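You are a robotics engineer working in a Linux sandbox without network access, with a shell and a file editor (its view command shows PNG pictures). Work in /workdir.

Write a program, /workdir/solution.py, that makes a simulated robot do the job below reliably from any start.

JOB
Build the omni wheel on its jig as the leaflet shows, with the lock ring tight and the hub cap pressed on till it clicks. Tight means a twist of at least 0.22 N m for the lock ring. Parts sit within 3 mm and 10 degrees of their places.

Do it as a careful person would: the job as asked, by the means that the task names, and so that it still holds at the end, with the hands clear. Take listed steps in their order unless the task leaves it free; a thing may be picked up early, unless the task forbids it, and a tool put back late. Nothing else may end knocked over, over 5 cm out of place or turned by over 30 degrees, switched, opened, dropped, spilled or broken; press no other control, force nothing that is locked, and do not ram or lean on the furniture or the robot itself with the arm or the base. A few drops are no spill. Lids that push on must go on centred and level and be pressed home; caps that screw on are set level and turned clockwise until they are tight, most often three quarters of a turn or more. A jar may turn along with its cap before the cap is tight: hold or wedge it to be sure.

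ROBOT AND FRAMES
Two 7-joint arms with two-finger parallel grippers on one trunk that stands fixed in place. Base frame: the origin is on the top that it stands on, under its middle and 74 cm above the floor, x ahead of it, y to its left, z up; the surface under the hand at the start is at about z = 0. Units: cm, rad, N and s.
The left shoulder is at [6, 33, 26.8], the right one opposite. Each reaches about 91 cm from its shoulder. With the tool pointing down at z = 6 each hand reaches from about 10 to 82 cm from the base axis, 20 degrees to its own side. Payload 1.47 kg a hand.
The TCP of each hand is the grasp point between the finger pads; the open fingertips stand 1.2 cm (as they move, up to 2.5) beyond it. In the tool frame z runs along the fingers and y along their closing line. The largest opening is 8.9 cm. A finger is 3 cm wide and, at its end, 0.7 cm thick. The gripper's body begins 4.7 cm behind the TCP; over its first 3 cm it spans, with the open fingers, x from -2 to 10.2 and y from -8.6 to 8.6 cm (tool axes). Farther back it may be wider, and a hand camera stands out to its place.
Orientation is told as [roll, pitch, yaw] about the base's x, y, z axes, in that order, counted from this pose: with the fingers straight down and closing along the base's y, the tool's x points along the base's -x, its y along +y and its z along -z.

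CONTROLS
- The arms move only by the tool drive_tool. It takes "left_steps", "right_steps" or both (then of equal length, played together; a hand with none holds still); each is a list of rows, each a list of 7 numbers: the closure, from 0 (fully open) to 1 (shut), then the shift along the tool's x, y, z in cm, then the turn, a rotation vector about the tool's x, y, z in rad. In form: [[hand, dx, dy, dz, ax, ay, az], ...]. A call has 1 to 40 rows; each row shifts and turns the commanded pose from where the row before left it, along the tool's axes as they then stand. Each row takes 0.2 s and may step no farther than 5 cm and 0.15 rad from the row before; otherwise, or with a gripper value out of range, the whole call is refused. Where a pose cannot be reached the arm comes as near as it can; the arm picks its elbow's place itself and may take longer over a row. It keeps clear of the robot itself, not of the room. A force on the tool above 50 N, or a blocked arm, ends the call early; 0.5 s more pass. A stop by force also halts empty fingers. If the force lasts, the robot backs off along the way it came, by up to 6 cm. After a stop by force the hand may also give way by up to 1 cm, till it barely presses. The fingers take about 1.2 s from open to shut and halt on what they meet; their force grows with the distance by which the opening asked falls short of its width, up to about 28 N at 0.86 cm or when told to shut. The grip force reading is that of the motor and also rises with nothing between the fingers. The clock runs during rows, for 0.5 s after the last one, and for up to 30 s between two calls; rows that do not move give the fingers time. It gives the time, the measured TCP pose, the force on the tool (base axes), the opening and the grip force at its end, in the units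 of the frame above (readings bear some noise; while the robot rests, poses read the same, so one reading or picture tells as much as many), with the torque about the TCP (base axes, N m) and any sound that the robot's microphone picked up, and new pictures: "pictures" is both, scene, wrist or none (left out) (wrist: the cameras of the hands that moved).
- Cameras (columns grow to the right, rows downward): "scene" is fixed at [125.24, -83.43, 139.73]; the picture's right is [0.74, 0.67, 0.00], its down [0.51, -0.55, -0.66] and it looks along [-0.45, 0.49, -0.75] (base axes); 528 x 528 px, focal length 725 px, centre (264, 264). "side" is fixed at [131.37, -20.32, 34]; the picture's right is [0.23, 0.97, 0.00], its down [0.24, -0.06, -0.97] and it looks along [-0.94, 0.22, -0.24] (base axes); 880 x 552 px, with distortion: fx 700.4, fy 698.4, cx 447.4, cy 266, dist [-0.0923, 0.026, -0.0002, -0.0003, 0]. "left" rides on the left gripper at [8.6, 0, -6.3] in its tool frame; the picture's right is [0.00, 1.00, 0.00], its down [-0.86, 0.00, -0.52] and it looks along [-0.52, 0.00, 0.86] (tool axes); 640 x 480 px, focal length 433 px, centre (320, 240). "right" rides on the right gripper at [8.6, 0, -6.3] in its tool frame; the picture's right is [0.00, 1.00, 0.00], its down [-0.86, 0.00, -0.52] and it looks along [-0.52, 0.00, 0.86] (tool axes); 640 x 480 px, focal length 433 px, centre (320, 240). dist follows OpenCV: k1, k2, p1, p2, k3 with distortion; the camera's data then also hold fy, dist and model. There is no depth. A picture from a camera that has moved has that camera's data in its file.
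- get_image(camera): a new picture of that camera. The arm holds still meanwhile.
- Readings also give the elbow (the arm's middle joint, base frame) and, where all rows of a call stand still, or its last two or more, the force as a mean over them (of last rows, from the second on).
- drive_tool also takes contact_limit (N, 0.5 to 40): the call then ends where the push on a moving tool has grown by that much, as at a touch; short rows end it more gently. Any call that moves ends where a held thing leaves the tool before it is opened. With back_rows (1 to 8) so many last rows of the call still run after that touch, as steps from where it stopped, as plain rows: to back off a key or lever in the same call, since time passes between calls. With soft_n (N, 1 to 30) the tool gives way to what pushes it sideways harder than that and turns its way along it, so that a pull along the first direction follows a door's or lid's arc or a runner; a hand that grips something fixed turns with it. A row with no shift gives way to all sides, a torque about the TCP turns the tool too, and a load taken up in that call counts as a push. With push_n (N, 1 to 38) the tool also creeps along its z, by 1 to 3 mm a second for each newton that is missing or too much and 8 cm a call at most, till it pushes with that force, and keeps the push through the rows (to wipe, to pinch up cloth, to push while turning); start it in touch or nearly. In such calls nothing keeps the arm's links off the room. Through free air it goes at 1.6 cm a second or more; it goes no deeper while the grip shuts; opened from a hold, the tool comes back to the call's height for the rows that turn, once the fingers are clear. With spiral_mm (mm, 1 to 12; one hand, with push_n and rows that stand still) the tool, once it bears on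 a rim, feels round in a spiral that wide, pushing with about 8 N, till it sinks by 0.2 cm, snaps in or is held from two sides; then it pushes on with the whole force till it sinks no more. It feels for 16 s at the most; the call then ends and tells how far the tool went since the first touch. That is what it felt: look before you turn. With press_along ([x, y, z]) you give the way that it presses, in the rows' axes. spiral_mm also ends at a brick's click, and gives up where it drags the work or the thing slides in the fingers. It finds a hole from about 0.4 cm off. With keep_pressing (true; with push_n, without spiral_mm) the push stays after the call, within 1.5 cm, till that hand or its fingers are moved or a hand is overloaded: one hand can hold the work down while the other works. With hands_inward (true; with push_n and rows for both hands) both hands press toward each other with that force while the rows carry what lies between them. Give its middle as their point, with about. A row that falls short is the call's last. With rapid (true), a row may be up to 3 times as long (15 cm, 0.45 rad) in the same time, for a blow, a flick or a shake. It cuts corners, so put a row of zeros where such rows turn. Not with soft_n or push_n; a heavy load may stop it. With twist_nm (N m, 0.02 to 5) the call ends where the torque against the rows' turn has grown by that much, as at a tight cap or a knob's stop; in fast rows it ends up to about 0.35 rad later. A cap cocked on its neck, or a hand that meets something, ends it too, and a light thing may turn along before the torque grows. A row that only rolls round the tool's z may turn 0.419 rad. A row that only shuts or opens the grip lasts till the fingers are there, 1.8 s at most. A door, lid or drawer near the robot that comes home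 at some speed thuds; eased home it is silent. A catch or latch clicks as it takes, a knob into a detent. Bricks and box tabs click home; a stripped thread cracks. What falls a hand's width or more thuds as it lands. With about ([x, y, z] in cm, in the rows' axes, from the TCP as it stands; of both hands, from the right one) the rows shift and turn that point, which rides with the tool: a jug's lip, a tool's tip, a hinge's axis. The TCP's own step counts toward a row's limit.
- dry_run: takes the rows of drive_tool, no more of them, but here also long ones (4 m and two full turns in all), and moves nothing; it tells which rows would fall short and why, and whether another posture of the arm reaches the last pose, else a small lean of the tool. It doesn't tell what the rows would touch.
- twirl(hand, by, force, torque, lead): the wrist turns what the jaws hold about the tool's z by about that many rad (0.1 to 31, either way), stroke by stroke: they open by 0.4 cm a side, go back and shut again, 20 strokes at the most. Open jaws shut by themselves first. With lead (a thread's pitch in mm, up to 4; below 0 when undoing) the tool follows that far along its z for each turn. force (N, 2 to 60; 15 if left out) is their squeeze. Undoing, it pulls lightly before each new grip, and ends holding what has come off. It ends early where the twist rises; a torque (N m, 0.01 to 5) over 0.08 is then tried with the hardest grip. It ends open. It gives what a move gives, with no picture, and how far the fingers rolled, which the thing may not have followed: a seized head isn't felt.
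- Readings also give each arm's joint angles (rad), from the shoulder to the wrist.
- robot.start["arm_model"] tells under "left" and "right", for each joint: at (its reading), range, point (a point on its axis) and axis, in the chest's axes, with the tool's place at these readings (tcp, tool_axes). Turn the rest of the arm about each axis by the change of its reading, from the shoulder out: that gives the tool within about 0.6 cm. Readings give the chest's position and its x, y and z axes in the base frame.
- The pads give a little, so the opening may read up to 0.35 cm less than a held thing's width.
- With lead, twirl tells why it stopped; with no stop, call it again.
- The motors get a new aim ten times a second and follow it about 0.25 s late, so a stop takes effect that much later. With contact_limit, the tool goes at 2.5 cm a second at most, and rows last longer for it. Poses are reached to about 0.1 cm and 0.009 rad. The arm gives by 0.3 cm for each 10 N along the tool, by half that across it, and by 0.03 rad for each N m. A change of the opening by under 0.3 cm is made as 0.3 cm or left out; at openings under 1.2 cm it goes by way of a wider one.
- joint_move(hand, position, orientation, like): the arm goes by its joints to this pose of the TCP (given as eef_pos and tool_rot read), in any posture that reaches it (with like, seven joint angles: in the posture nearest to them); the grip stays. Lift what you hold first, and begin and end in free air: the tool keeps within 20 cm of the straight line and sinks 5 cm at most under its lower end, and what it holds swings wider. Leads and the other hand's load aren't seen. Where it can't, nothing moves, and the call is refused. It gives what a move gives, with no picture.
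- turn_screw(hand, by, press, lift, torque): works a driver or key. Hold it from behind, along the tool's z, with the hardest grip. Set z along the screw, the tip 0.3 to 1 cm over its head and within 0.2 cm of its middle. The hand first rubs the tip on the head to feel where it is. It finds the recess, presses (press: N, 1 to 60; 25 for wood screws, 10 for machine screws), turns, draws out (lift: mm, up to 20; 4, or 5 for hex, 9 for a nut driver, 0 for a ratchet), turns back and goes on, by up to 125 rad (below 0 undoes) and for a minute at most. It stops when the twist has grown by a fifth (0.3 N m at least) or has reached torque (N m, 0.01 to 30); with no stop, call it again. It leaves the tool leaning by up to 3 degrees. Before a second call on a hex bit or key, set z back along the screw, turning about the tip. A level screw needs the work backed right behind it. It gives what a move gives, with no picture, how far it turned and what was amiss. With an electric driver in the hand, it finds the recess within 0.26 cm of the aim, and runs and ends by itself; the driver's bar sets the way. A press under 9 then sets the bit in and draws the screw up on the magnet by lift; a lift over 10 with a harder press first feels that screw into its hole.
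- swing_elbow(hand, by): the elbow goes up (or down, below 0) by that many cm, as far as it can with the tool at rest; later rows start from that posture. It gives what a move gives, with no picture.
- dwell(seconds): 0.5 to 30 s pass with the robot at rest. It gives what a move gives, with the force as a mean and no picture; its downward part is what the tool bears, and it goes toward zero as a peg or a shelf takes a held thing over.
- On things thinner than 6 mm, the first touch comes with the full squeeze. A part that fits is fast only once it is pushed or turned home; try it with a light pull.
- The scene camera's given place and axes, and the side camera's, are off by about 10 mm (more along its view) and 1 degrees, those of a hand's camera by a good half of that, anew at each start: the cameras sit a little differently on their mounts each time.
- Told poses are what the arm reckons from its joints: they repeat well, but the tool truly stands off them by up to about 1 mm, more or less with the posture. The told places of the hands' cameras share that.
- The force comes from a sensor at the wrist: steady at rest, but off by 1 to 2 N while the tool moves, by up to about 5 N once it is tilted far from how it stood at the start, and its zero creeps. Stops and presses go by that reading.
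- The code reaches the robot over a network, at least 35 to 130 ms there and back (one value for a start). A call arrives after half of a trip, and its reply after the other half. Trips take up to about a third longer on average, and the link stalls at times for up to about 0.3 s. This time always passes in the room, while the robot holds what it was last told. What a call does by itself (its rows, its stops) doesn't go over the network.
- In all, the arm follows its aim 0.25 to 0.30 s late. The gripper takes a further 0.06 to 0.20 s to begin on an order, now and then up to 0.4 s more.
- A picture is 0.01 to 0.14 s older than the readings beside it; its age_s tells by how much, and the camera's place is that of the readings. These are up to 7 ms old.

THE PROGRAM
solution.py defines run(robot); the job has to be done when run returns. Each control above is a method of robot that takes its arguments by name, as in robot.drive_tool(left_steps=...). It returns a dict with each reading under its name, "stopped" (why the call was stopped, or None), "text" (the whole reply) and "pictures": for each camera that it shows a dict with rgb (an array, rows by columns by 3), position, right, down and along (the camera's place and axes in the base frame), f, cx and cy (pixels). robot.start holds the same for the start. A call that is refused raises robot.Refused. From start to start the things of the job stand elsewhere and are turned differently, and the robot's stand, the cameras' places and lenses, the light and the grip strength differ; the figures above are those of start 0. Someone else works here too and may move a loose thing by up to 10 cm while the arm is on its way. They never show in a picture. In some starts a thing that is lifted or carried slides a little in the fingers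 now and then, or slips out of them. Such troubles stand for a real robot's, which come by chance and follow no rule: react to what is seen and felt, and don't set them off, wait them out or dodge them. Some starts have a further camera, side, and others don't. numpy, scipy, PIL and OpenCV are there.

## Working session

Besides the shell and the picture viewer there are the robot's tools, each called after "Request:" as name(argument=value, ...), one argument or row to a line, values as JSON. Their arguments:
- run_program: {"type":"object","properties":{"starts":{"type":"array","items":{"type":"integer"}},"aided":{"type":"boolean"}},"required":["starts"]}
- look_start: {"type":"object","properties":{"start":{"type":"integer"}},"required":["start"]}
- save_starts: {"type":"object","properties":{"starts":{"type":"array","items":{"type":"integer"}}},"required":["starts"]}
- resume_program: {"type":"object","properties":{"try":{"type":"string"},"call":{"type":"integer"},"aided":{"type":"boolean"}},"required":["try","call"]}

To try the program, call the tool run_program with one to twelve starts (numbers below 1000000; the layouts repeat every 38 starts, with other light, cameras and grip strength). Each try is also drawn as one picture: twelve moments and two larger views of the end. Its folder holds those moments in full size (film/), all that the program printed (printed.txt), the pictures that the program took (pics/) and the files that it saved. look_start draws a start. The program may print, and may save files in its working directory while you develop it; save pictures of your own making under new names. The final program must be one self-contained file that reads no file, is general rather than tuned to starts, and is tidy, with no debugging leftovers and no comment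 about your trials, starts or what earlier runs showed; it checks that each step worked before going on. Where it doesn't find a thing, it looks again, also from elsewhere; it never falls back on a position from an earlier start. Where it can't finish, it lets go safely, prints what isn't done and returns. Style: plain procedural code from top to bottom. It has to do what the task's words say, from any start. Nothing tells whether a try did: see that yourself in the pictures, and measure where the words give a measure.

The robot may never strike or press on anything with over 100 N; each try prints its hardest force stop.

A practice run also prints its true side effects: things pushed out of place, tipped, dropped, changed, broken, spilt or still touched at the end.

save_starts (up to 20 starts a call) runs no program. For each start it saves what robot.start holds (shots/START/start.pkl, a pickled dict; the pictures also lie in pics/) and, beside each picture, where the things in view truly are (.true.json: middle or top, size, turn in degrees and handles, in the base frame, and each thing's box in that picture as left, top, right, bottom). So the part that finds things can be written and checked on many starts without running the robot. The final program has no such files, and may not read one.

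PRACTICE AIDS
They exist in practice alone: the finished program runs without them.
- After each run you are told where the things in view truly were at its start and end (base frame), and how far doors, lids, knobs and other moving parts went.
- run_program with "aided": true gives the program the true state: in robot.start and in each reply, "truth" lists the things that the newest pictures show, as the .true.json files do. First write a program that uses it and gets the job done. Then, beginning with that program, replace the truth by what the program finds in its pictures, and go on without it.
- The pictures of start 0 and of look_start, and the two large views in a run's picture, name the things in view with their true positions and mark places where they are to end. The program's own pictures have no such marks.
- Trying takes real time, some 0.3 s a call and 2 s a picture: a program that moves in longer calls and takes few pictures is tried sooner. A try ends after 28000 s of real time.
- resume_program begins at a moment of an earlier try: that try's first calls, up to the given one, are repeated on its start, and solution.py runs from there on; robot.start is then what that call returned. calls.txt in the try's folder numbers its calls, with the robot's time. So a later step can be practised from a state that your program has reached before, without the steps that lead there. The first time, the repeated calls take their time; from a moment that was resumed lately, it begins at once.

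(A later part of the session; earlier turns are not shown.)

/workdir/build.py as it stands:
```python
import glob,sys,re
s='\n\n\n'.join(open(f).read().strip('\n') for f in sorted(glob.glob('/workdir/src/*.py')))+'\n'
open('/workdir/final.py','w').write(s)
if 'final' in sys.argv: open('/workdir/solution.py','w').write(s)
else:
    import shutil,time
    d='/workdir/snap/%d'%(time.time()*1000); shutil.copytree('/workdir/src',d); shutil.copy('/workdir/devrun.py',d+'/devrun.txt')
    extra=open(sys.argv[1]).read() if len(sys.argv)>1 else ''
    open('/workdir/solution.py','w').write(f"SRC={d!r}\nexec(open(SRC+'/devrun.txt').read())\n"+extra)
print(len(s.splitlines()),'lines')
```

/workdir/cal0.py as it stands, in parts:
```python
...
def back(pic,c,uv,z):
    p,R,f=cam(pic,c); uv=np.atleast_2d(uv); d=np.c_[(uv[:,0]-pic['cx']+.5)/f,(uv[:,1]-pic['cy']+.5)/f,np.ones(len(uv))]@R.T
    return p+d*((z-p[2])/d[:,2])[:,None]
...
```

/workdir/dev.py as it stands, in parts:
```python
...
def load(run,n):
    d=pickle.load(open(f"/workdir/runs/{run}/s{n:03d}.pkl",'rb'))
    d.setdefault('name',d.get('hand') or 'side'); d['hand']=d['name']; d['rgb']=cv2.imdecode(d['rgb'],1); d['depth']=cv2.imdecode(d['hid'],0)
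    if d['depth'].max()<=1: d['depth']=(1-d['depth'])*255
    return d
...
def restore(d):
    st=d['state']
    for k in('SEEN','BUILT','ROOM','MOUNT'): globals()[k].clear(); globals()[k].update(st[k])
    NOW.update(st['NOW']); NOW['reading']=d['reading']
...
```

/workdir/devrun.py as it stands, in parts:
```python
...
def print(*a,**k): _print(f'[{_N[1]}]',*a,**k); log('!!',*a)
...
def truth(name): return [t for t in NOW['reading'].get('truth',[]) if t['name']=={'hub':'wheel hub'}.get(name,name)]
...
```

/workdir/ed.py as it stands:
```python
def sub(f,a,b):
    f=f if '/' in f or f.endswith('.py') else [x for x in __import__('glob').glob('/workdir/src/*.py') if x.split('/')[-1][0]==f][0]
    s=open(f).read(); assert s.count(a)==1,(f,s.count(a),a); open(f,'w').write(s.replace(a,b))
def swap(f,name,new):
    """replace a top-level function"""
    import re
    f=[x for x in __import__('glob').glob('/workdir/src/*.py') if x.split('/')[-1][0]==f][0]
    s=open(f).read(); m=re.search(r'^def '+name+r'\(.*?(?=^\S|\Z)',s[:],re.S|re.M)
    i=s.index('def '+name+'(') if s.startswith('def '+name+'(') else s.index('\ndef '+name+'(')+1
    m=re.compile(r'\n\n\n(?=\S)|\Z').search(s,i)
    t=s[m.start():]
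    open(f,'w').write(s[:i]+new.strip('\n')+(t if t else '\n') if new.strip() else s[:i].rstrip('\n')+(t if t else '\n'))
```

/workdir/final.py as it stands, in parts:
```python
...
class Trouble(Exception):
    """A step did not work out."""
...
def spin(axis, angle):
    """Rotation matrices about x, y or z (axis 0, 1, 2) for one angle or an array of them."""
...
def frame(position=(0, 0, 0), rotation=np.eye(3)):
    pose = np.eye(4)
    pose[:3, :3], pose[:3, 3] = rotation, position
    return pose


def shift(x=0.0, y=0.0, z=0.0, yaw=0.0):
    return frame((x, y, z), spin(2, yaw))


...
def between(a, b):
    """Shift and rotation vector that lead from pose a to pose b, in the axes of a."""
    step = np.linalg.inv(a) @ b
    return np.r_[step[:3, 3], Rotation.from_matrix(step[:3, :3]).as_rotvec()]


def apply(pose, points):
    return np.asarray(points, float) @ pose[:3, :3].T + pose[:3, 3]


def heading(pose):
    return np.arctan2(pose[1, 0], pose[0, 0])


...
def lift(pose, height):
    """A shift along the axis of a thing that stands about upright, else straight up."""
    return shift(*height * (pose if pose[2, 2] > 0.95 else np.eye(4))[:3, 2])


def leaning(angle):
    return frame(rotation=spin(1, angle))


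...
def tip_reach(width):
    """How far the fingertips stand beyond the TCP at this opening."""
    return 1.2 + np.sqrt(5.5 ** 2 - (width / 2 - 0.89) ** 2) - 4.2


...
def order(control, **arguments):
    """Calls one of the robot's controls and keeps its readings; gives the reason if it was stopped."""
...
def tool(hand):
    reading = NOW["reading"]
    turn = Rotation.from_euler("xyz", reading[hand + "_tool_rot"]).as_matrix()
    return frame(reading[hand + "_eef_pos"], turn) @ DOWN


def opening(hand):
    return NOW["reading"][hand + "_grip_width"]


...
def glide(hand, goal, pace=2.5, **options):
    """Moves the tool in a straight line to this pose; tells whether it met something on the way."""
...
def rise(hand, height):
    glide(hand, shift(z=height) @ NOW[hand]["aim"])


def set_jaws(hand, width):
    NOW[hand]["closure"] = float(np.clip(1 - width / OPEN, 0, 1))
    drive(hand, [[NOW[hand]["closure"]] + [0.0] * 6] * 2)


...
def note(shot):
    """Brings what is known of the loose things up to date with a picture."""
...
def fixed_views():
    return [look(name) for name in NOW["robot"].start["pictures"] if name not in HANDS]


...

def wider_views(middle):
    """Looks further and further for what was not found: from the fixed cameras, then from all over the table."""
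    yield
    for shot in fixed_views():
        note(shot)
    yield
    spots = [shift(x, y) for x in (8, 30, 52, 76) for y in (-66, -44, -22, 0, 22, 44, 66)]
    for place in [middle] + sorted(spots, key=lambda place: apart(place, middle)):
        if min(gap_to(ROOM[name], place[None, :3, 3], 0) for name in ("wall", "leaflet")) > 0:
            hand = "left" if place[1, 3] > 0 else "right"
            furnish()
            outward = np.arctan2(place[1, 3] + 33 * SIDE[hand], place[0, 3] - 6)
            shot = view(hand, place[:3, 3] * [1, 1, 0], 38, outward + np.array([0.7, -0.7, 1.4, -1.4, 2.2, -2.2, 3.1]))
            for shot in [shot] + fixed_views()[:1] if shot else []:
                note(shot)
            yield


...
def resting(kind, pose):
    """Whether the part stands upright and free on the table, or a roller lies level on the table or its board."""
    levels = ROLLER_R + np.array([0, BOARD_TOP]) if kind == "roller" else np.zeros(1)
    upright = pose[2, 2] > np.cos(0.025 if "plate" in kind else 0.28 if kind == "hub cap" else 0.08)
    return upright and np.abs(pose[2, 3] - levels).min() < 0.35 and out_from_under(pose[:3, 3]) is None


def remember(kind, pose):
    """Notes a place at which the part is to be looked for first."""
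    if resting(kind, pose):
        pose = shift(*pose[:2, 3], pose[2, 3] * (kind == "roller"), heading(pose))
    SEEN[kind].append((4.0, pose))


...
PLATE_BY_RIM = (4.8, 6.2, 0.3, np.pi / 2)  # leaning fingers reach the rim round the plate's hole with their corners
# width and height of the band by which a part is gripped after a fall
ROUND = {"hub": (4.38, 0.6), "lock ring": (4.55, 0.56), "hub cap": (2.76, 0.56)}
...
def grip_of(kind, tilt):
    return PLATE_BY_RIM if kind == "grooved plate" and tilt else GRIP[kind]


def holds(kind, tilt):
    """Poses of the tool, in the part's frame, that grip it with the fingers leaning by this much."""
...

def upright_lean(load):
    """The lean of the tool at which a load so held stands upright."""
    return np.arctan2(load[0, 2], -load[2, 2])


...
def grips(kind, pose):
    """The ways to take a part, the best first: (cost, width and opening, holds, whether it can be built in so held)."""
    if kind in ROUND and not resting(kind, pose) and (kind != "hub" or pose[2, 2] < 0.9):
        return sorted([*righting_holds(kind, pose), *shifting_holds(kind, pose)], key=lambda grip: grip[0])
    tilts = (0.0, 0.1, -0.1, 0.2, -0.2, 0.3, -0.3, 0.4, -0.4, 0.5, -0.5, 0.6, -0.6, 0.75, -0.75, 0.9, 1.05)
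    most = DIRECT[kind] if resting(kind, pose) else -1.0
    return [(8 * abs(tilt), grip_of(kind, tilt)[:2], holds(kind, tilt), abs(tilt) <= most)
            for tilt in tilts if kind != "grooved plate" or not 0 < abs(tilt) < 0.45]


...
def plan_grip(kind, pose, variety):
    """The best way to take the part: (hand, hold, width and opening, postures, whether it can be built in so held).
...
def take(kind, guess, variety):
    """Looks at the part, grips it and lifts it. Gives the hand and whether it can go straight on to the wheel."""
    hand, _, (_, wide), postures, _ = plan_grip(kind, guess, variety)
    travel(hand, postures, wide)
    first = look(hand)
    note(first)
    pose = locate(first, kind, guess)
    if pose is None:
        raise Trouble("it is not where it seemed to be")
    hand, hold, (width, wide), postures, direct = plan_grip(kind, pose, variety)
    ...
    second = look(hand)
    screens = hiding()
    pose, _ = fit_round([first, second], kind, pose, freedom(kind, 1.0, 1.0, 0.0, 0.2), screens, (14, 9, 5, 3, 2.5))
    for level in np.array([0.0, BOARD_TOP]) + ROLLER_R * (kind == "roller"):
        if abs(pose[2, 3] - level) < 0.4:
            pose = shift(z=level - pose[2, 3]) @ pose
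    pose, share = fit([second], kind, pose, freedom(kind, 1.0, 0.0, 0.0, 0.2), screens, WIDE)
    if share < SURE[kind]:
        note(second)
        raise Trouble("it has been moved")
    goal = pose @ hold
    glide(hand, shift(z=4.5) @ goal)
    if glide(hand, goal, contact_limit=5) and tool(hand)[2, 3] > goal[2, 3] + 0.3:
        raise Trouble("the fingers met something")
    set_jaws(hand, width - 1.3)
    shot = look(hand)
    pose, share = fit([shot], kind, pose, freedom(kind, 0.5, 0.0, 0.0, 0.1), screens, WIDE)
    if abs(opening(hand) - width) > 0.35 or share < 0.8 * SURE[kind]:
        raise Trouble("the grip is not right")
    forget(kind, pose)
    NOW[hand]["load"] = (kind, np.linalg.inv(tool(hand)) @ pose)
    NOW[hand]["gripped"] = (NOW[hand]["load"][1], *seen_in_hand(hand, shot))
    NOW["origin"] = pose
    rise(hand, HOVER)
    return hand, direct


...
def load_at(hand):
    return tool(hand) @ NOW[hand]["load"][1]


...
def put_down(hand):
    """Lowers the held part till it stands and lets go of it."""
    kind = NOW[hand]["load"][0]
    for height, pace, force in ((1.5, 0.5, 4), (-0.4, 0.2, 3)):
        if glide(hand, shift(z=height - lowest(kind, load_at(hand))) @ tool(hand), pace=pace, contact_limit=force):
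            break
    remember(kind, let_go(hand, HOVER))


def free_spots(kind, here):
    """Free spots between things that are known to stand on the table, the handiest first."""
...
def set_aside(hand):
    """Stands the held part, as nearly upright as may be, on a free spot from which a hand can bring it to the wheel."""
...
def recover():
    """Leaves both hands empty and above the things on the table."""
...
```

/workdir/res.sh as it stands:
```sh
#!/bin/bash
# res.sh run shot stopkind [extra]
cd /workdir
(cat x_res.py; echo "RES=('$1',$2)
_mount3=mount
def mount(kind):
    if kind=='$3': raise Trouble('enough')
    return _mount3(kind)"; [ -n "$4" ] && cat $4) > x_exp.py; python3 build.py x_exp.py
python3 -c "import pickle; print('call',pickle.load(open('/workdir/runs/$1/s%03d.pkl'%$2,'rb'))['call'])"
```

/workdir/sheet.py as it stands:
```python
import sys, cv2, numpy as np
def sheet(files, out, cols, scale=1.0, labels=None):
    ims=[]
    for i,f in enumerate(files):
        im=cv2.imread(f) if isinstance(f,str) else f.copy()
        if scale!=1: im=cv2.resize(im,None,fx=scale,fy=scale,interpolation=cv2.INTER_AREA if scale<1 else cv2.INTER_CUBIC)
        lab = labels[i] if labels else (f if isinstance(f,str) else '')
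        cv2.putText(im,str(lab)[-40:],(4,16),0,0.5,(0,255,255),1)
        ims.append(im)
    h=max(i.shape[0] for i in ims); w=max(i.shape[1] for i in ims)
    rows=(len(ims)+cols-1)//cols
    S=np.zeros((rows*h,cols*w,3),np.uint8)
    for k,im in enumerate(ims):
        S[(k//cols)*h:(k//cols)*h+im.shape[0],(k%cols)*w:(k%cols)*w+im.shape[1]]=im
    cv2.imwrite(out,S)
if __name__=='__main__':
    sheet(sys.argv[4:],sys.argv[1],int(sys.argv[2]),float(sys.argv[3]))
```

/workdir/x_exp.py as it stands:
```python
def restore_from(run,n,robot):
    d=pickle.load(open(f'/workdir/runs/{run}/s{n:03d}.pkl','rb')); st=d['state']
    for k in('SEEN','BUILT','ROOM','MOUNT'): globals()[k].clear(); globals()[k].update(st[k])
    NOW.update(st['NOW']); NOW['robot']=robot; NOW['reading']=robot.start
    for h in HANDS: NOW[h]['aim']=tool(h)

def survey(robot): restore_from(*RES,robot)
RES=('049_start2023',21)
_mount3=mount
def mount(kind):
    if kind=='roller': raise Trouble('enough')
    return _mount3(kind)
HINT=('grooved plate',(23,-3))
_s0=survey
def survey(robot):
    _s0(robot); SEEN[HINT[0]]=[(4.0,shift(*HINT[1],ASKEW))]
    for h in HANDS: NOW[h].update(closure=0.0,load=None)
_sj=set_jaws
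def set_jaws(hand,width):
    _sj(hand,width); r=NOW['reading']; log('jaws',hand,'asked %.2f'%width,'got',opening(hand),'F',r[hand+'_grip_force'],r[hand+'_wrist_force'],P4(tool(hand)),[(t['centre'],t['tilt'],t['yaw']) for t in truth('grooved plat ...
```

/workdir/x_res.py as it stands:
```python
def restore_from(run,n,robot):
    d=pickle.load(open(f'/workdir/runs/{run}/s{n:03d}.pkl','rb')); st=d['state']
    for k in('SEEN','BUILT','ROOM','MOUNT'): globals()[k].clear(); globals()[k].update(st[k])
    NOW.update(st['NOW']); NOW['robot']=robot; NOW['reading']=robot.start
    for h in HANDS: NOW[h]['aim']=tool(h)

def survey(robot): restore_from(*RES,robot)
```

View /workdir/pics/o.png

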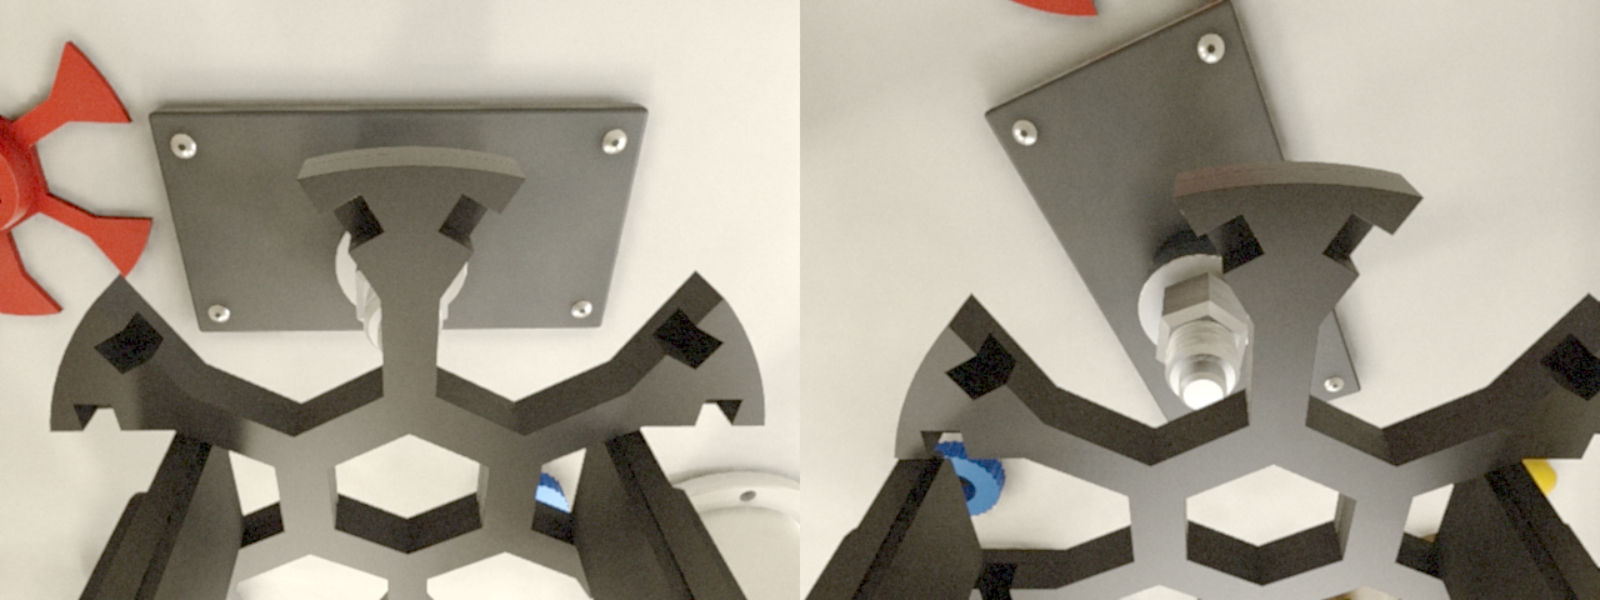

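```bash
cd /workdir; cat > x_h.py <<'E'
def TP():
    _look('scene'); t=truth('grooved plate')
    if not t: _look(NOW['busy']); t=truth('grooved plate')
    return [(x['centre'],x['tilt'],x['yaw']) for x in t]
MODE=[0]
def let_go(hand,height):
    kind, pose = NOW[hand]["load"][0], load_at(hand)
    a=TP(); set_jaws(hand, opening(hand) + 1.1); b=TP()
    NOW[hand]["load"] = None
    here=NOW[hand]['aim']; m=MODE[0]
    if m==1:
        glide(hand, shift(z=0.25)@here@shift(z=2)@leaning(0.13)@shift(z=-2),contact_limit=6); log('F',NOW['reading'][hand+'_wrist_force']); glide(hand,shift(z=0.25)@here)
    c=TP()
    glide(hand, lift(pose, 2) @ here); d=TP()
    log('@@ mode',m,P4(pose),a,b,c,d)
    glide(hand, lift(pose, height) @ here)
    return pose
def mount(kind):
    guess=shift(1.4,14.5,0,np.radians(16))
    for i in range(12):
        MODE[0]=i%2
        try:
            hand,direct=take('grooved plate',guess,0.3)
            set_aside(hand)
            guess=SEEN['grooved plate'].pop()[1]
        except Trouble as e:
            print(e); recover(); t=TP(); guess=shift(*t[0][0][:2],0,np.radians(t[0][2]))
    raise Trouble('enough')
E
./res.sh 049_start2023 21 roller x_h.py
```

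```text
1859 lines
call 113
```

Request:
resume_program(
  try="049_start2023",
  call=113,
  aided=true,
)

```text
start 2023: the program ran to its end; ended at 291 s after 100 calls; force stops 0; side effects: omni lower is still touched; picture: runs/051_start2023/film.png
truly, at the start (base frame, cm): wheel hub middle [24.3, -30.6, 2.8], turned 152.0 degrees; grooved plate middle [1.4, 14.5, 0.5], turned -104.0 degrees; cover plate middle [29.0, 0.6, 0.7], turned -153.0 degrees; roller middle [20.1, -40.9, 2.4], turned -178.0 degrees; roller middle [20.3, -48.9, 2.4], turned 2.0 degrees; roller middle [25.1, -40.7, 2.4], turned -178.0 degrees; roller middle [25.3, -48.7, 2.4], turned 2.0 degrees; roller middle [30.1, -40.5, 2.4], turned -178.0 degrees; roller middle [30.4, -48.5, 2.4], turned -178.0 degrees; lock ring middle [10.3, -21.5, 0.6], turned -13.0 degrees; hub cap middle [37.4, -32.7, 0.8], turned -145.0 degrees; wheel leaflet middle [52.7, -28.3, 13.3], turned -93.0 degrees; roller board middle [25.2, -44.7, 0.7], turned -88.0 degrees
truly, at the end (base frame, cm): wheel hub middle [26.5, -15.0, 5.3], turned 150.0 degrees; grooved plate middle [22.0, 14.0, 20.4], turned 120.0 degrees; cover plate middle [29.0, 0.6, 0.7], turned -153.0 degrees; roller middle [20.1, -40.9, 2.4], turned -178.0 degrees; roller middle [20.3, -48.9, 2.4], turned 2.0 degrees; roller middle [25.1, -40.7, 2.4], turned -178.0 degrees; roller middle [25.3, -48.7, 2.4], turned 2.0 degrees; roller middle [30.1, -40.5, 2.4], turned -178.0 degrees; roller middle [30.4, -48.5, 2.4], turned -178.0 degrees; lock ring middle [10.3, -21.5, 0.6], turned -13.0 degrees; hub cap middle [37.4, -32.7, 0.8], turned -145.0 degrees
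[34] it is not where it seemed to be
[66] it is not where it seemed to be
[70] it is not where it seemed to be
[74] it is not where it seemed to be
[78] it is not where it seemed to be
[82] it is not where it seemed to be
[86] it is not where it seemed to be
[90] it is not where it seemed to be
[94] it is not where it seemed to be
[98] it is not where it seemed to be
[99] Stopped: enough.
[100] Not put on: grooved plate, roller, cover plate, lock ring, hub cap.
```

```bash
cd /workdir; grep "@@\|!!\|\] F" runs/051_start2023/log.txt | cut -c1-250
```

```text
[29 t=221 r=117] @@ mode 0 (20.11 13.99 0.14 y-0.0 t0.2) [([20.1, 13.9, 0.6], 1, -120.0)] [([20.7, 13.9, 0.8], 3, -120.0)] [([20.7, 13.9, 0.8], 3, -120.0)] [([20.7, 13.9, 2.8], 3, -120.0)]
[34 t=226 r=123] !! it is not where it seemed to be
[61 t=252 r=146] @@ mode 0 (18.31 15.30 0.35 y0.0 t0.0) [([18.4, 15.3, 0.5], 0, -60.0)] [([18.6, 15.8, 0.7], 1, -60.0)] [([18.6, 15.8, 0.7], 1, -60.0)] [([18.6, 15.7, 2.7], 1, -60.0)]
[66 t=258 r=151] !! it is not where it seemed to be
[70 t=261 r=155] !! it is not where it seemed to be
[74 t=265 r=160] !! it is not where it seemed to be
[78 t=268 r=164] !! it is not where it seemed to be
[82 t=272 r=169] !! it is not where it seemed to be
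[86 t=276 r=173] !! it is not where it seemed to be
[90 t=279 r=177] !! it is not where it seemed to be
[94 t=284 r=182] !! it is not where it seemed to be
[98 t=288 r=187] !! it is not where it seemed to be
[99 t=288 r=188] !! Stopped: enough.
[100 t=291 r=189] !! Not put on: grooved plate, roller, cover plate, lock ring, hub cap.
```

```bash
cd /workdir; cat > x_h.py <<'E'
def TP(h):
    _order('get_image',camera=h); t=truth('grooved plate')
    return t[0]
def S(t): return '%s t%d y%d'%(t['centre'],t['tilt'],t['yaw'])
MODE=[0]
def let_go(hand,height):
    kind, pose = NOW[hand]["load"][0], load_at(hand); m=MODE[0]
    set_jaws(hand, opening(hand) + 1.1); b=TP(hand)
    NOW[hand]["load"] = None
    here=NOW[hand]['aim']; tip=shift(z=tip_reach(8.0)); back=np.linalg.inv(tip); F=[]
    def go(p,**k):
        st=glide(hand,p,**k); F.append((st,NOW['reading'][hand+'_wrist_force']))
    if m==1: go(shift(z=0.15)@here@tip@leaning(0.15)@back); go(shift(z=0.15)@here)
    if m==2:
        go(here@tip@frame(rotation=spin(0,0.1))@back@shift(z=-0.4)); go(here@tip@frame(rotation=spin(0,-0.1))@back@shift(z=-0.4)); go(here)
    if m==3: go(shift(z=-0.6)@here,pace=0.2,contact_limit=6)
    if m==4: go(shift(z=0.4)@here@tip@leaning(0.3)@back); go(shift(z=0.4)@here)
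    c=TP(hand)
    glide(hand, lift(pose, 2) @ here); d=TP(hand)
    log('@@ mode',m,'STUCK' if d['centre'][2]>1 else 'free',S(b),S(c),S(d),F)
    NOW['last']=d
    return pose
def mount(kind):
    hand,direct=take('grooved plate',shift(1.4,14.5,0,np.radians(16)),0.3)
    MODE[0]=1; set_aside(hand)
    for i in range(MODES.__len__()):
        MODE[0]=MODES[i]; d=NOW['last']; yaw=np.radians(d['yaw'])
        pose=shift(*d['centre'][:2],0,yaw)
        hold=min(holds('grooved plate',0.0),key=lambda h:np.linalg.norm(between(tool(hand),pose@h)[3:]))
        if d['centre'][2]<=1:
            set_jaws(hand,8.2); glide(hand,shift(z=2)@pose@hold); glide(hand,pose@shift(*DICE.normal(0,0.05,2))@hold)
        set_jaws(hand,5.5); NOW[hand]['load']=('grooved plate',np.linalg.inv(hold)); rise(hand,2)
        put_down(hand)
    raise Trouble('enough')
MODES=[0,1,2,3,4]*4
E
./res.sh 049_start2023 21 roller x_h.py
```

```text
1859 lines
call 113
```

Request:
resume_program(
  try="049_start2023",
  call=113,
  aided=true,
)

```text
start 2023: the program ran to its end; ended at 307 s after 116 calls; force stops 0; side effects: none; picture: runs/052_start2023/film.png
truly, at the start (base frame, cm): wheel hub middle [24.3, -30.6, 2.8], turned 152.0 degrees; grooved plate middle [1.4, 14.5, 0.5], turned -104.0 degrees; cover plate middle [29.0, 0.6, 0.7], turned -153.0 degrees; roller middle [20.1, -40.9, 2.4], turned -178.0 degrees; roller middle [20.3, -48.9, 2.4], turned 2.0 degrees; roller middle [25.1, -40.7, 2.4], turned -178.0 degrees; roller middle [25.3, -48.7, 2.4], turned 2.0 degrees; roller middle [30.1, -40.5, 2.4], turned -178.0 degrees; roller middle [30.4, -48.5, 2.4], turned -178.0 degrees; lock ring middle [10.3, -21.5, 0.6], turned -13.0 degrees; hub cap middle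 [37.4, -32.7, 0.8], turned -145.0 degrees; wheel leaflet middle [52.7, -28.3, 13.3], turned -93.0 degrees; roller board middle [25.2, -44.7, 0.7], turned -88.0 degrees
truly, at the end (base frame, cm): wheel hub middle [26.5, -15.0, 5.3], turned 150.0 degrees; grooved plate middle [20.0, 12.6, 0.5], turned -123.0 degrees; cover plate middle [29.0, 0.6, 0.7], turned -153.0 degrees; roller middle [20.1, -40.9, 2.4], turned -178.0 degrees; roller middle [20.3, -48.9, 2.4], turned 2.0 degrees; roller middle [25.1, -40.7, 2.4], turned -178.0 degrees; roller middle [25.3, -48.7, 2.4], turned 2.0 degrees; roller middle [30.1, -40.5, 2.4], turned -178.0 degrees; roller middle [30.4, -48.5, 2.4], turned -178.0 degrees; lock ring middle [10.3, -21.5, 0.6], turned -13.0 degrees; hub cap middle [37.4, -32.7, 0.8], turned -145.0 degrees
[92] Stopped: it slipped out of the fingers.
[95] Not put on: grooved plate, roller, cover plate, lock ring, hub cap.
```

```bash
cd /workdir; grep "@@\|!!\|\] F" runs/052_start2023/log.txt | cut -c1-250
```

```text
[26 t=222 r=33] @@ mode 1 free [19.7, 13.8, 0.7] t2 y-120 [19.9, 13.7, 0.5] t0 y-120 [19.9, 13.7, 0.5] t0 y-120 [(False, [-0.3, 0.2, -0.3]), (False, [-0.4, 0.2, -0.1])]
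[35 t=234 r=44] @@ mode 0 free [20.2, 13.8, 0.6] t2 y-120 [20.2, 13.8, 0.6] t2 y-120 [20.1, 13.7, 0.5] t0 y-120 []
[46 t=247 r=56] @@ mode 1 free [19.8, 13.6, 0.7] t2 y-120 [20.0, 13.4, 0.5] t0 y-120 [20.0, 13.4, 0.5] t0 y-120 [(False, [-0.2, 0.1, -0.1]), (False, [-0.3, 0.5, -0.4])]
[58 t=261 r=69] @@ mode 2 free [20.4, 13.1, 0.5] t0 y-120 [20.3, 13.1, 0.5] t0 y-120 [20.3, 13.1, 0.5] t0 y-120 [(False, [-0.2, 0.4, -0.1]), (False, [0.0, 0.3, -0.2]), (False, [-0.1, 0.4, -0.2])]
[68 t=274 r=79] @@ mode 3 free [20.6, 12.9, 0.5] t0 y-120 [20.6, 12.9, 0.5] t0 y-120 [20.6, 12.9, 0.5] t0 y-121 [(False, [-0.5, 0.1, 2.4])]
[79 t=287 r=92] @@ mode 4 free [20.2, 12.5, 0.5] t0 y-122 [20.2, 12.5, 0.5] t0 y-122 [20.2, 12.5, 0.5] t0 y-122 [(False, [-0.2, 0.7, -0.1]), (False, [0.1, 0.3, -0.2])]
[88 t=298 r=105] @@ mode 0 free [19.5, 12.1, 0.7] t2 y-122 [19.5, 12.1, 0.7] t2 y-122 [19.6, 12.3, 0.5] t0 y-123 []
[92 t=303 r=108] !! Stopped: it slipped out of the fingers.
[95 t=307 r=111] !! Not put on: grooved plate, roller, cover plate, lock ring, hub cap.
```

```bash
cd /workdir; python3 - <<'E'
s=open('x_h.py').read()
s=s.replace("""        set_jaws(hand,5.5); NOW[hand]['load']=('grooved plate',np.linalg.inv(hold)); rise(hand,2)
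        put_down(hand)
""","""        try:
            set_jaws(hand,5.5); NOW[hand]['load']=('grooved plate',np.linalg.inv(hold)); rise(hand,4)
            glide(hand,shift(19,14,4,heading(pose@hold@DOWN)+0.3*(-1)**i)@DOWN@shift(z=-2.2))
            put_down(hand)
        except Trouble as e:
            log('!!',e); NOW[hand]['load']=None; set_jaws(hand,8.2); order('dwell',seconds=2); NOW['last']=TP(hand)
""").replace("MODES=[0,1,2,3,4]*4","MODES=[1,1,0]*7")
open('x_h.py','w').write(s)
E
./res.sh 049_start2023 21 roller x_h.py
```

```text
1859 lines
call 113
```

Request:
resume_program(
  try="049_start2023",
  call=113,
  aided=true,
)

```text
start 2023: the program ran to its end; ended at 528 s after 327 calls; force stops 0; side effects: none; picture: runs/053_start2023/film.png
truly, at the start (base frame, cm): wheel hub middle [24.3, -30.6, 2.8], turned 152.0 degrees; grooved plate middle [1.4, 14.5, 0.5], turned -104.0 degrees; cover plate middle [29.0, 0.6, 0.7], turned -153.0 degrees; roller middle [20.1, -40.9, 2.4], turned -178.0 degrees; roller middle [20.3, -48.9, 2.4], turned 2.0 degrees; roller middle [25.1, -40.7, 2.4], turned -178.0 degrees; roller middle [25.3, -48.7, 2.4], turned 2.0 degrees; roller middle [30.1, -40.5, 2.4], turned -178.0 degrees; roller middle [30.4, -48.5, 2.4], turned -178.0 degrees; lock ring middle [10.3, -21.5, 0.6], turned -13.0 degrees; hub cap middle [37.4, -32.7, 0.8], turned -145.0 degrees; wheel leaflet middle [52.7, -28.3, 13.3], turned -93.0 degrees; roller board middle [25.2, -44.7, 0.7], turned -88.0 degrees
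truly, at the end (base frame, cm): wheel hub middle [26.5, -15.0, 5.3], turned 150.0 degrees; grooved plate middle [19.4, 13.9, 0.5], turned -120.0 degrees; cover plate middle [29.0, 0.6, 0.7], turned -153.0 degrees; roller middle [20.1, -40.9, 2.4], turned -178.0 degrees; roller middle [20.3, -48.9, 2.4], turned 2.0 degrees; roller middle [25.1, -40.7, 2.4], turned -178.0 degrees; roller middle [25.3, -48.7, 2.4], turned 2.0 degrees; roller middle [30.1, -40.5, 2.4], turned -178.0 degrees; roller middle [30.4, -48.5, 2.4], turned -178.0 degrees; lock ring middle [10.3, -21.5, 0.6], turned -13.0 degrees; hub cap middle [37.4, -32.7, 0.8], turned -145.0 degrees
[260] Stopped: enough.
[263] Not put on: grooved plate, roller, cover plate, lock ring, hub cap.
```

```bash
cd /workdir; grep "@@\|!!\|\] F" runs/053_start2023/log.txt | cut -c1-135
```

```text
[27 t=223 r=37] @@ mode 1 free [20.7, 14.1, 0.7] t2 y-120 [20.5, 14.0, 0.5] t0 y-120 [20.5, 14.0, 0.5] t0 y-120 [(False, [-0.1, 0.5, -0
[39 t=238 r=51] @@ mode 1 free [19.5, 14.0, 0.7] t2 y-103 [19.4, 13.9, 0.5] t0 y-102 [19.4, 13.8, 0.5] t0 y-102 [(False, [-0.2, 0.4, -0
[51 t=253 r=64] @@ mode 1 free [18.4, 13.8, 0.7] t2 y-119 [18.6, 13.7, 0.5] t0 y-118 [18.6, 13.7, 0.5] t0 y-119 [(False, [-0.4, 0.1, -0
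[61 t=266 r=77] @@ mode 0 free [19.5, 13.9, 0.7] t2 y-102 [19.5, 13.9, 0.7] t2 y-102 [19.5, 13.9, 0.5] t0 y-101 []
[73 t=281 r=91] @@ mode 1 free [19.7, 14.0, 0.7] t2 y-118 [19.6, 13.9, 0.5] t0 y-118 [19.6, 13.9, 0.5] t0 y-118 [(False, [-0.3, 0.3, 0.
[85 t=296 r=104] @@ mode 1 free [19.4, 14.0, 0.7] t2 y-101 [19.3, 14.0, 0.5] t0 y-101 [19.3, 14.0, 0.5] t0 y-101 [(False, [0.2, 0.2, -0
[95 t=309 r=118] @@ mode 0 free [18.3, 13.9, 0.7] t2 y-118 [18.3, 13.9, 0.7] t2 y-118 [18.4, 14.0, 0.5] t0 y-119 []
[100 t=316 r=122] !! it slipped out of the fingers
[114 t=335 r=138] @@ mode 1 free [19.5, 13.7, 0.5] t0 y-137 [19.4, 13.8, 0.5] t0 y-137 [19.4, 13.8, 0.5] t0 y-137 [(False, [-0.4, 0.5, 
[124 t=350 r=153] @@ mode 0 free [19.1, 13.7, 0.5] t0 y-120 [19.1, 13.7, 0.5] t0 y-120 [19.1, 13.7, 0.5] t0 y-120 []
[136 t=365 r=169] @@ mode 1 free [18.6, 14.1, 0.5] t0 y-137 [18.7, 14.1, 0.5] t0 y-137 [18.7, 14.1, 0.5] t0 y-137 [(False, [0.0, 0.6, 0
[148 t=380 r=184] @@ mode 1 free [19.4, 14.0, 0.6] t2 y-120 [19.3, 13.9, 0.5] t0 y-119 [19.3, 13.9, 0.5] t0 y-119 [(False, [-0.6, 0.7, 
[158 t=393 r=196] @@ mode 0 free [19.6, 13.8, 0.7] t2 y-136 [19.6, 13.8, 0.7] t2 y-136 [19.5, 13.8, 0.5] t0 y-136 []
[170 t=408 r=210] @@ mode 1 free [19.6, 14.1, 0.7] t2 y-119 [19.4, 14.1, 0.5] t0 y-119 [19.4, 14.1, 0.5] t0 y-119 [(False, [-0.7, 0.6, 
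[182 t=423 r=225] @@ mode 1 free [18.2, 14.3, 0.7] t2 y-136 [18.3, 14.2, 0.5] t0 y-136 [18.3, 14.2, 0.5] t0 y-136 [(False, [-0.2, 0.5, 
[192 t=436 r=239] @@ mode 0 free [19.6, 14.0, 0.7] t2 y-119 [19.6, 14.0, 0.7] t2 y-119 [19.6, 14.1, 0.5] t0 y-118 []
[204 t=451 r=255] @@ mode 1 free [19.5, 13.7, 0.7] t2 y-135 [19.4, 13.7, 0.5] t0 y-134 [19.4, 13.6, 0.5] t0 y-135 [(False, [0.0, 0.5, -
[216 t=467 r=272] @@ mode 1 free [19.5, 14.0, 0.6] t1 y-118 [19.3, 13.9, 0.5] t0 y-117 [19.3, 13.9, 0.5] t0 y-117 [(False, [-0.4, 0.7, 
[226 t=480 r=287] @@ mode 0 free [18.5, 13.9, 0.8] t2 y-134 [18.5, 13.9, 0.8] t2 y-134 [18.6, 13.9, 0.6] t1 y-137 []
[238 t=496 r=304] @@ mode 1 free [18.4, 13.8, 0.7] t2 y-120 [18.5, 13.8, 0.5] t0 y-120 [18.5, 13.8, 0.5] t0 y-120 [(False, [-0.7, 0.8, 
[250 t=510 r=320] @@ mode 1 free [19.0, 13.7, 0.5] t0 y-137 [19.0, 13.7, 0.5] t0 y-137 [19.0, 13.7, 0.5] t0 y-137 [(False, [-0.1, 0.7, 
[260 t=524 r=335] @@ mode 0 free [19.3, 13.7, 0.7] t2 y-120 [19.3, 13.7, 0.7] t2 y-120 [19.4, 13.9, 0.5] t0 y-120 []
[260 t=524 r=335] !! Stopped: enough.
[263 t=528 r=337] !! Not put on: grooved plate, roller, cover plate, lock ring, hub cap.
```

```bash
cd /workdir; cat > e46.py <<'E'
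from ed import *
sub('g','''    remember(kind, let_go(hand, HOVER))


def free_spots''','''    remember(kind, let_go(hand, 0.15))
    if opening(hand) > 7:  # a finger wedges between the grooved plate's spokes, and a small lean frees it
        upright, tips = NOW[hand]["aim"], shift(z=tip_reach(opening(hand)))
        glide(hand, upright @ tips @ leaning(0.15) @ np.linalg.inv(tips))
        glide(hand, upright)
    glide(hand, lift(SEEN[kind][-1][1], HOVER) @ NOW[hand]["aim"])


def free_spots''')
sub('f','''def wider_views(middle):
    """Looks further and further for what was not found: from the fixed cameras, then from all over the table."""
    yield
    for shot in fixed_views():
        note(shot)
    yield
''','''def wider_views(kind, middle):
    """Looks further and further for what was not found: from the fixed cameras, on the jig, all over the table."""
    yield
    for shot in fixed_views():
        note(shot)
    yield
    if BUILT:
        SEEN[kind].append((1.6, shift(*BUILT["jig"][1][:2, 3], ASKEW)))
        yield
''')
sub('f','wider_views(middle):\n        for','wider_views(kind, middle):\n        for')
sub('g','''        note(second)
        raise Trouble("it has been moved")''','''        note(second)
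        SEEN[kind].append((2.0, guess))
        raise Trouble("it has been moved")''')
E
PYTHONPATH=. python3 e46.py; grep -n "mount ====\|plan_grip cover" runs/049_start2022/log.txt | cut -c1-200; ls runs/048_start2022/pics | grep -v json | tail -32 | tr '\n' ' '; grep -c . runs/048_start2022/calls.txt
```

```text
64:[100 t=189 r=177] mount =========== hub done
88:[135 t=233 r=218] mount =========== grooved plate done
126:[172 t=284 r=254] mount =========== roller done
164:[208 t=330 r=290] mount =========== roller done
202:[244 t=378 r=326] mount =========== roller done
240:[279 t=423 r=362] mount =========== roller done
278:[313 t=466 r=399] mount =========== roller done
316:[352 t=523 r=442] mount =========== roller done
317:[352 t=523 r=442] plan_grip cover plate (85.95 -6.35 0.00 y22.9 t0.0) right lean 0.60 direct False q [ 0.32  1.36 -0.    0.68  0.1   0.51 -0.16]
320:[356 t=530 r=447] plan_grip cover plate (86.12 -6.50 0.00 y23.6 t0.0) right lean 0.60 direct False q [ 0.32  1.37 -0.03  0.64  0.16  0.53 -0.2 ]
328:[373 t=555 r=467] plan_grip cover plate (51.52 10.54 -0.00 y150.1 t0.0) right lean -0.00 direct True q [ 0.76  0.78 -0.    1.5   0.    0.86  0.24]
331:[378 t=561 r=473] plan_grip cover plate (51.60 10.60 0.00 y30.1 t0.0) right lean 0.00 direct True q [ 0.76  0.78 -0.    1.49  0.    0.87  0.24]
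351:[408 t=603 r=506] mount =========== cover plate done
376:[488 t=769 r=798] mount =========== lock ring done
395:[515 t=802 r=835] mount =========== hub cap done
435_scene.png 436_side.png 440_left.png 441_scene.png 442_side.png 446_left.png 447_scene.png 448_side.png 451_right.png 452_scene.png 453_side.png 457_left.png 458_scene.png 459_side.png 462_right.png 463_scene.png 464_side.png 469_left.png 470_scene.png 471_side.png 474_right.png 475_scene.png 476_side.png 482_left.png 483_scene.png 484_side.png 487_left.png 488_scene.png 489_side.png 492_left.png 493_scene.png 494_side.png 457
```

```bash
cd /workdir; sed -n 316,328p runs/049_start2022/log.txt | cut -c1-220; cat > t29.py <<'E'
from dev import *
import glob,time
fs=sorted(glob.glob('runs/049_start2022/s*.pkl'))
n=[i+1 for i,f in enumerate(fs) if pickle.load(open(f,'rb'))['call']>=352][0]; print(n)
d=load('049_start2022',n); restore(d)
for kind in('cover plate','grooved plate','hub','lock ring','hub cap'):
  for r in (84,85,86,87,88,89,90,91,92,93):
    a=np.arctan2(-10.2+33,90.2-6); p=shift(6+r*np.cos(a),-33+r*np.sin(a),0,np.radians(24))
    t=time.time()
    try: x=plan_grip(kind,p,0); print(kind,r,x[0],x[2],'%.2f'%upright_lean(np.linalg.inv(x[1])),x[3][-1],'%.1fs'%(time.time()-t))
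    except Trouble as e: print(kind,r,e,'%.1fs'%(time.time()-t)); break
E
python3 t29.py
```

```text
[352 t=523 r=442] mount =========== roller done
[352 t=523 r=442] plan_grip cover plate (85.95 -6.35 0.00 y22.9 t0.0) right lean 0.60 direct False q [ 0.32  1.36 -0.    0.68  0.1   0.51 -0.16]
[356 t=530 r=447]   fit fit_round cover plate [80] (86.12 -6.50 0.00 y23.6 t0.0) 0.95   err -0.08 0.00 0.00 yaw -0 
[356 t=530 r=447] fit_round cover plate [80] (86.12 -6.50 0.00 y23.6 t0.0) 0.95 mid [86.12 -6.5   0.7 ] tilt 0 truth [([86.2, -6.5, 0.7], 0)] [-156.0]
[356 t=530 r=447] plan_grip cover plate (86.12 -6.50 0.00 y23.6 t0.0) right lean 0.60 direct False q [ 0.32  1.37 -0.03  0.64  0.16  0.53 -0.2 ]
[360 t=534 r=450]   fit fit_round cover plate [80, 81] (86.13 -6.48 0.00 y23.6 t0.0) 0.95   err -0.07 0.02 0.00 yaw -0 
[360 t=534 r=450] fit_round cover plate [80, 81] (86.13 -6.48 0.00 y23.6 t0.0) 0.95 mid [86.13 -6.48  0.7 ] tilt 0 truth [([86.2, -6.5, 0.7], 0)] [-156.0]
[360 t=534 r=450]   fit take cover plate [81] (86.13 -6.47 0.00 y23.6 t0.0) 0.95   err -0.07 0.03 0.00 yaw -0 
[365 t=540 r=455]   fit take cover plate [82] (86.12 -6.41 0.00 y23.6 t0.0) 0.89   err -0.08 0.09 0.00 yaw -0 
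[365 t=540 r=455] seen_in_hand 0.92 ()
[371 t=552 r=465]     drive_tool {'contact_limit': 3} (51.78 10.44 3.34 y149.9 t34.4) F [0.1, 0.3, 1.3] T [-0.13, -0.03, 0.0] stopped in row 10 (right hand): touch
[373 t=555 r=467] let_go (51.52 10.54 -0.02 y150.1 t0.2) up 1.00 tool (51.73 10.33 12.33 y149.9 t34.4)
[373 t=555 r=467] plan_grip cover plate (51.52 10.54 -0.00 y150.1 t0.0) right lean -0.00 direct True q [ 0.76  0.78 -0.    1.5   0.    0.86  0.24]
79
cover plate 84 right (4.28, 6.0) 0.60 [ 0.297  1.344 -0.115  0.7    0.357  0.524 -0.371] 0.4s
cover plate 85 right (4.28, 6.0) 0.75 [ 0.224  1.307  0.082  0.861  0.249  0.244 -0.423] 0.3s
cover plate 86 right (4.28, 6.0) 0.75 [ 0.262  1.392 -0.002  0.695  0.344  0.328 -0.441] 0.3s
cover plate 87 no hand reaches it 0.6s
grooved plate 84 right (4.8, 6.2) 0.75 [ 0.316  1.288 -0.062  0.851 -0.652  0.376  0.96 ] 0.2s
grooved plate 85 right (4.8, 6.2) 0.75 [ 0.378  1.369 -0.209  0.73  -0.359  0.398  0.797] 0.2s
grooved plate 86 right (4.8, 6.2) 0.90 [ 0.361  1.39  -0.209  0.736 -0.758  0.281  1.171] 0.2s
grooved plate 87 right (4.8, 6.2) 0.90 [ 0.443  1.518 -0.487  0.588 -0.181  0.298  0.868] 0.2s
grooved plate 88 no hand reaches it 0.3s
hub 84 right (2.8, 5.4) 0.60 [ 0.338  1.382 -0.101  0.579 -0.25   0.648  0.61 ] 0.4s
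hub 85 right (2.8, 5.4) 0.75 [ 0.363  1.316 -0.16   0.779 -0.436  0.404  0.827] 0.3s
hub 86 right (2.8, 5.4) 0.75 [ 0.399  1.435 -0.302  0.585 -0.163  0.475  0.685] 0.3s
hub 87 right (2.8, 5.4) 0.90 [ 0.378  1.425 -0.261  0.654 -0.571  0.314  1.032] 0.3s
hub 88 right (2.8, 5.4) 1.05 [ 0.545  1.575 -0.815  0.656  0.     0.15   0.995] 0.3s
hub 89 no hand reaches it 0.6s
lock ring 84 right (4.55, 6.2) 0.60 [ 0.298  1.356 -0.118  0.688  0.361  0.525 -0.371] 0.7s
lock ring 85 right (4.55, 6.2) 0.75 [ 0.352  1.366 -0.146  0.725 -0.456  0.409  0.838] 0.6s
lock ring 86 right (4.55, 6.2) 0.75 [ 0.263  1.406 -0.007  0.679  0.35   0.331 -0.443] 0.6s
lock ring 87 right (4.55, 6.2) 0.90 [ 0.436  1.512 -0.463  0.591 -0.226  0.298  0.888] 0.6s
lock ring 88 no hand reaches it 1.1s
hub cap 84 right (2.76, 4.5) 0.60 [ 0.296  1.338 -0.108  0.712  0.351  0.517 -0.371] 0.7s
hub cap 85 right (2.76, 4.5) 0.75 [ 0.359  1.349 -0.159  0.75  -0.444  0.4    0.837] 0.6s
hub cap 86 right (2.76, 4.5) 0.75 [ 0.41   1.493 -0.376  0.522 -0.059  0.485  0.654] 0.6s
hub cap 87 right (2.76, 4.5) 0.90 [ 0.441  1.485 -0.451  0.634 -0.257  0.283  0.907] 0.6s
hub cap 88 right (2.76, 4.5) 1.05 [ 0.494  1.604 -0.761  0.574 -0.155  0.177  1.099] 0.6s
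hub cap 89 no hand reaches it 1.1s
```

```bash
cd /workdir; cat > e47.py <<'E'
from ed import *
sub('g','''# width and height of the band''','''BY_SPOKE = (2.7, 4.6)  # a plate's spoke at its head
# width and height of the band''')
sub('g','''def upright_lean(load):''','''def spoke_holds(tilt):
    """Holds on the head of a spoke, by which a plate that lies out of reach is drawn nearer."""
    corner = DOWN @ leaning(tilt) @ shift(x=1.5, z=-tip_reach(BY_SPOKE[0]))
    return [shift(yaw=(k + 0.5) * SIXTH) @ shift(x=5.9, z=0.12) @ corner for k in range(6)]


def upright_lean(load):''')
sub('g','''    return [(8 * abs(tilt), grip_of(kind, tilt)[:2], holds(kind, tilt), abs(tilt) <= most)
            for tilt in tilts if kind != "grooved plate" or not 0 < abs(tilt) < 0.45]
''','''    ways = [(8 * abs(tilt), grip_of(kind, tilt)[:2], holds(kind, tilt), abs(tilt) <= most)
            for tilt in tilts if kind != "grooved plate" or not 0 < abs(tilt) < 0.45]
    if "plate" in kind and resting(kind, pose):
        ways += [(16 + 4 * tilt, BY_SPOKE, spoke_holds(tilt), False) for tilt in (0.45, 0.6, 0.75, 0.9, 1.05)]
    return ways
''')
sub('g','''    """Looks at the part, grips it and lifts it. Gives the hand and whether it can go straight on to the wheel."""''',
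'''    """Looks at the part, grips it and lifts it, or only draws it nearer.

    Gives the hand and whether it can go straight on to the wheel.
    """''')
sub('g','''    rise(hand, HOVER)
    return hand, direct''','''    if (width, wide) == BY_SPOKE:
        glide(hand, shift(*apply(shift(yaw=heading(goal @ DOWN)), (7, 0, 0.05))) @ goal, contact_limit=6)
        remember(kind, let_go(hand, HOVER))
    else:
        rise(hand, HOVER)
    return hand, direct''')
sub('g','''                else:
                    set_aside(hand)
''','''                elif NOW[hand]["load"]:
                    set_aside(hand)
''')
E
PYTHONPATH=. python3 e47.py; sed -i "s/for kind in('cover plate'.*/for kind in('cover plate','grooved plate'):/; s/(84,85,86,87,88,89,90,91,92,93)/(80,84,85,86,87,88,89,90,91,92,93,94)/" t29.py; python3 t29.py; sed -n 325,352p runs/048_start2022/calls.txt | tr '\n' ';'; ls runs/048_start2022/pics | grep -v json | sed -n 72,90p | tr '\n' ' '
```

```text
79
cover plate 80 right (4.28, 6.0) 0.40 [ 0.253  1.238 -0.004  0.793  0.104  0.718 -0.231] 0.5s
cover plate 84 right (4.28, 6.0) 0.60 [ 0.297  1.344 -0.115  0.7    0.357  0.524 -0.371] 0.4s
cover plate 85 right (4.28, 6.0) 0.75 [ 0.224  1.307  0.082  0.861  0.249  0.244 -0.423] 0.3s
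cover plate 86 right (4.28, 6.0) 0.75 [ 0.262  1.392 -0.002  0.695  0.344  0.328 -0.441] 0.3s
cover plate 87 right (2.7, 4.6) 0.60 [ 0.352  1.215 -0.056  0.921 -0.424  0.495  0.774] 0.5s
cover plate 88 right (2.7, 4.6) 0.60 [ 0.368  1.286 -0.093  0.796 -0.333  0.543  0.712] 0.4s
cover plate 89 right (2.7, 4.6) 0.60 [ 0.359  1.395 -0.082  0.593 -0.305  0.633  0.67 ] 0.4s
cover plate 90 right (2.7, 4.6) 0.75 [ 0.367  1.328 -0.108  0.782 -0.571  0.411  0.937] 0.4s
cover plate 91 right (2.7, 4.6) 0.75 [ 0.444  1.442 -0.341  0.618 -0.155  0.452  0.734] 0.4s
cover plate 92 right (2.7, 4.6) 0.90 [ 0.396  1.427 -0.227  0.671 -0.703  0.324  1.152] 0.4s
cover plate 93 right (2.7, 4.6) 1.05 [ 0.575  1.551 -0.773  0.704 -0.238  0.143  1.205] 0.4s
cover plate 94 no hand reaches it 0.7s
grooved plate 80 right (4.8, 6.2) 0.50 [ 0.312  1.179 -0.031  0.946 -0.305  0.576  0.631] 0.3s
grooved plate 84 right (4.8, 6.2) 0.75 [ 0.316  1.288 -0.062  0.851 -0.652  0.376  0.96 ] 0.2s
grooved plate 85 right (4.8, 6.2) 0.75 [ 0.378  1.369 -0.209  0.73  -0.359  0.398  0.797] 0.2s
grooved plate 86 right (4.8, 6.2) 0.90 [ 0.361  1.39  -0.209  0.736 -0.758  0.281  1.171] 0.2s
grooved plate 87 right (4.8, 6.2) 0.90 [ 0.443  1.518 -0.487  0.588 -0.181  0.298  0.868] 0.2s
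grooved plate 88 right (2.7, 4.6) 0.60 [ 0.368  1.286 -0.093  0.796 -0.333  0.543  0.712] 0.3s
grooved plate 89 right (2.7, 4.6) 0.60 [ 0.359  1.395 -0.082  0.593 -0.305  0.633  0.67 ] 0.3s
grooved plate 90 right (2.7, 4.6) 0.75 [ 0.367  1.328 -0.108  0.782 -0.571  0.411  0.937] 0.3s
grooved plate 91 right (2.7, 4.6) 0.75 [ 0.444  1.442 -0.341  0.618 -0.155  0.452  0.734] 0.3s
grooved plate 92 right (2.7, 4.6) 0.90 [ 0.396  1.427 -0.227  0.671 -0.703  0.324  1.152] 0.2s
grooved plate 93 right (2.7, 4.6) 1.05 [ 0.575  1.551 -0.773  0.704 -0.238  0.143  1.205] 0.2s
grooved plate 94 no hand reaches it 0.5s
325 481.2 s get_image;326 483.3 s drive_tool;327 484.5 s drive_tool;328 485.2 s get_image;329 485.4 s get_image;330 491.0 s joint_move;331 492.4 s drive_tool;332 493.5 s dwell;333 493.6 s get_image;334 493.7 s get_image;335 493.9 s get_image;336 497.9 s joint_move;337 498.9 s dwell;338 499.0 s get_image;339 499.1 s get_image;340 499.2 s get_image;341 502.8 s joint_move;342 503.9 s dwell;343 504.0 s get_image;344 504.1 s get_image;345 504.2 s get_image;346 508.6 s joint_move;347 509.6 s dwell;348 509.7 s get_image;349 509.8 s get_image;350 509.9 s get_image;351 513.6 s joint_move;352 514.7 s dwell;325_right.png 330_right.png 335_right.png 338_right.png 347_right.png 350_right.png 353_right.png 357_right.png 362_right.png 365_scene.png 366_side.png 370_right.png 371_scene.png 372_side.png 375_right.png 376_scene.png 377_side.png 380_right.png 381_scene.png 
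```

```bash
cd /workdir; cat > x_h.py <<'E'
_s0=survey
def survey(robot):
    _s0(robot)
    for h in HANDS: NOW[h].update(closure=1-opening(h)/OPEN,load=None)
    SEEN['cover plate']=[(2.0,shift(86,-6.4,0,0.4))]
_sj=set_jaws
def set_jaws(hand,width):
    _sj(hand,width); r=NOW['reading']; log('jaws',hand,'asked %.2f'%width,'got',opening(hand),'F',r[hand+'_grip_force'],r[hand+'_wrist_force'],P4(tool(hand)),[(t['centre'],t['tilt'],t['yaw']) for t in truth('cover plate')])
E
./res.sh 049_start2022 79 "lock ring" x_h.py
```

```text
1885 lines
call 352
```

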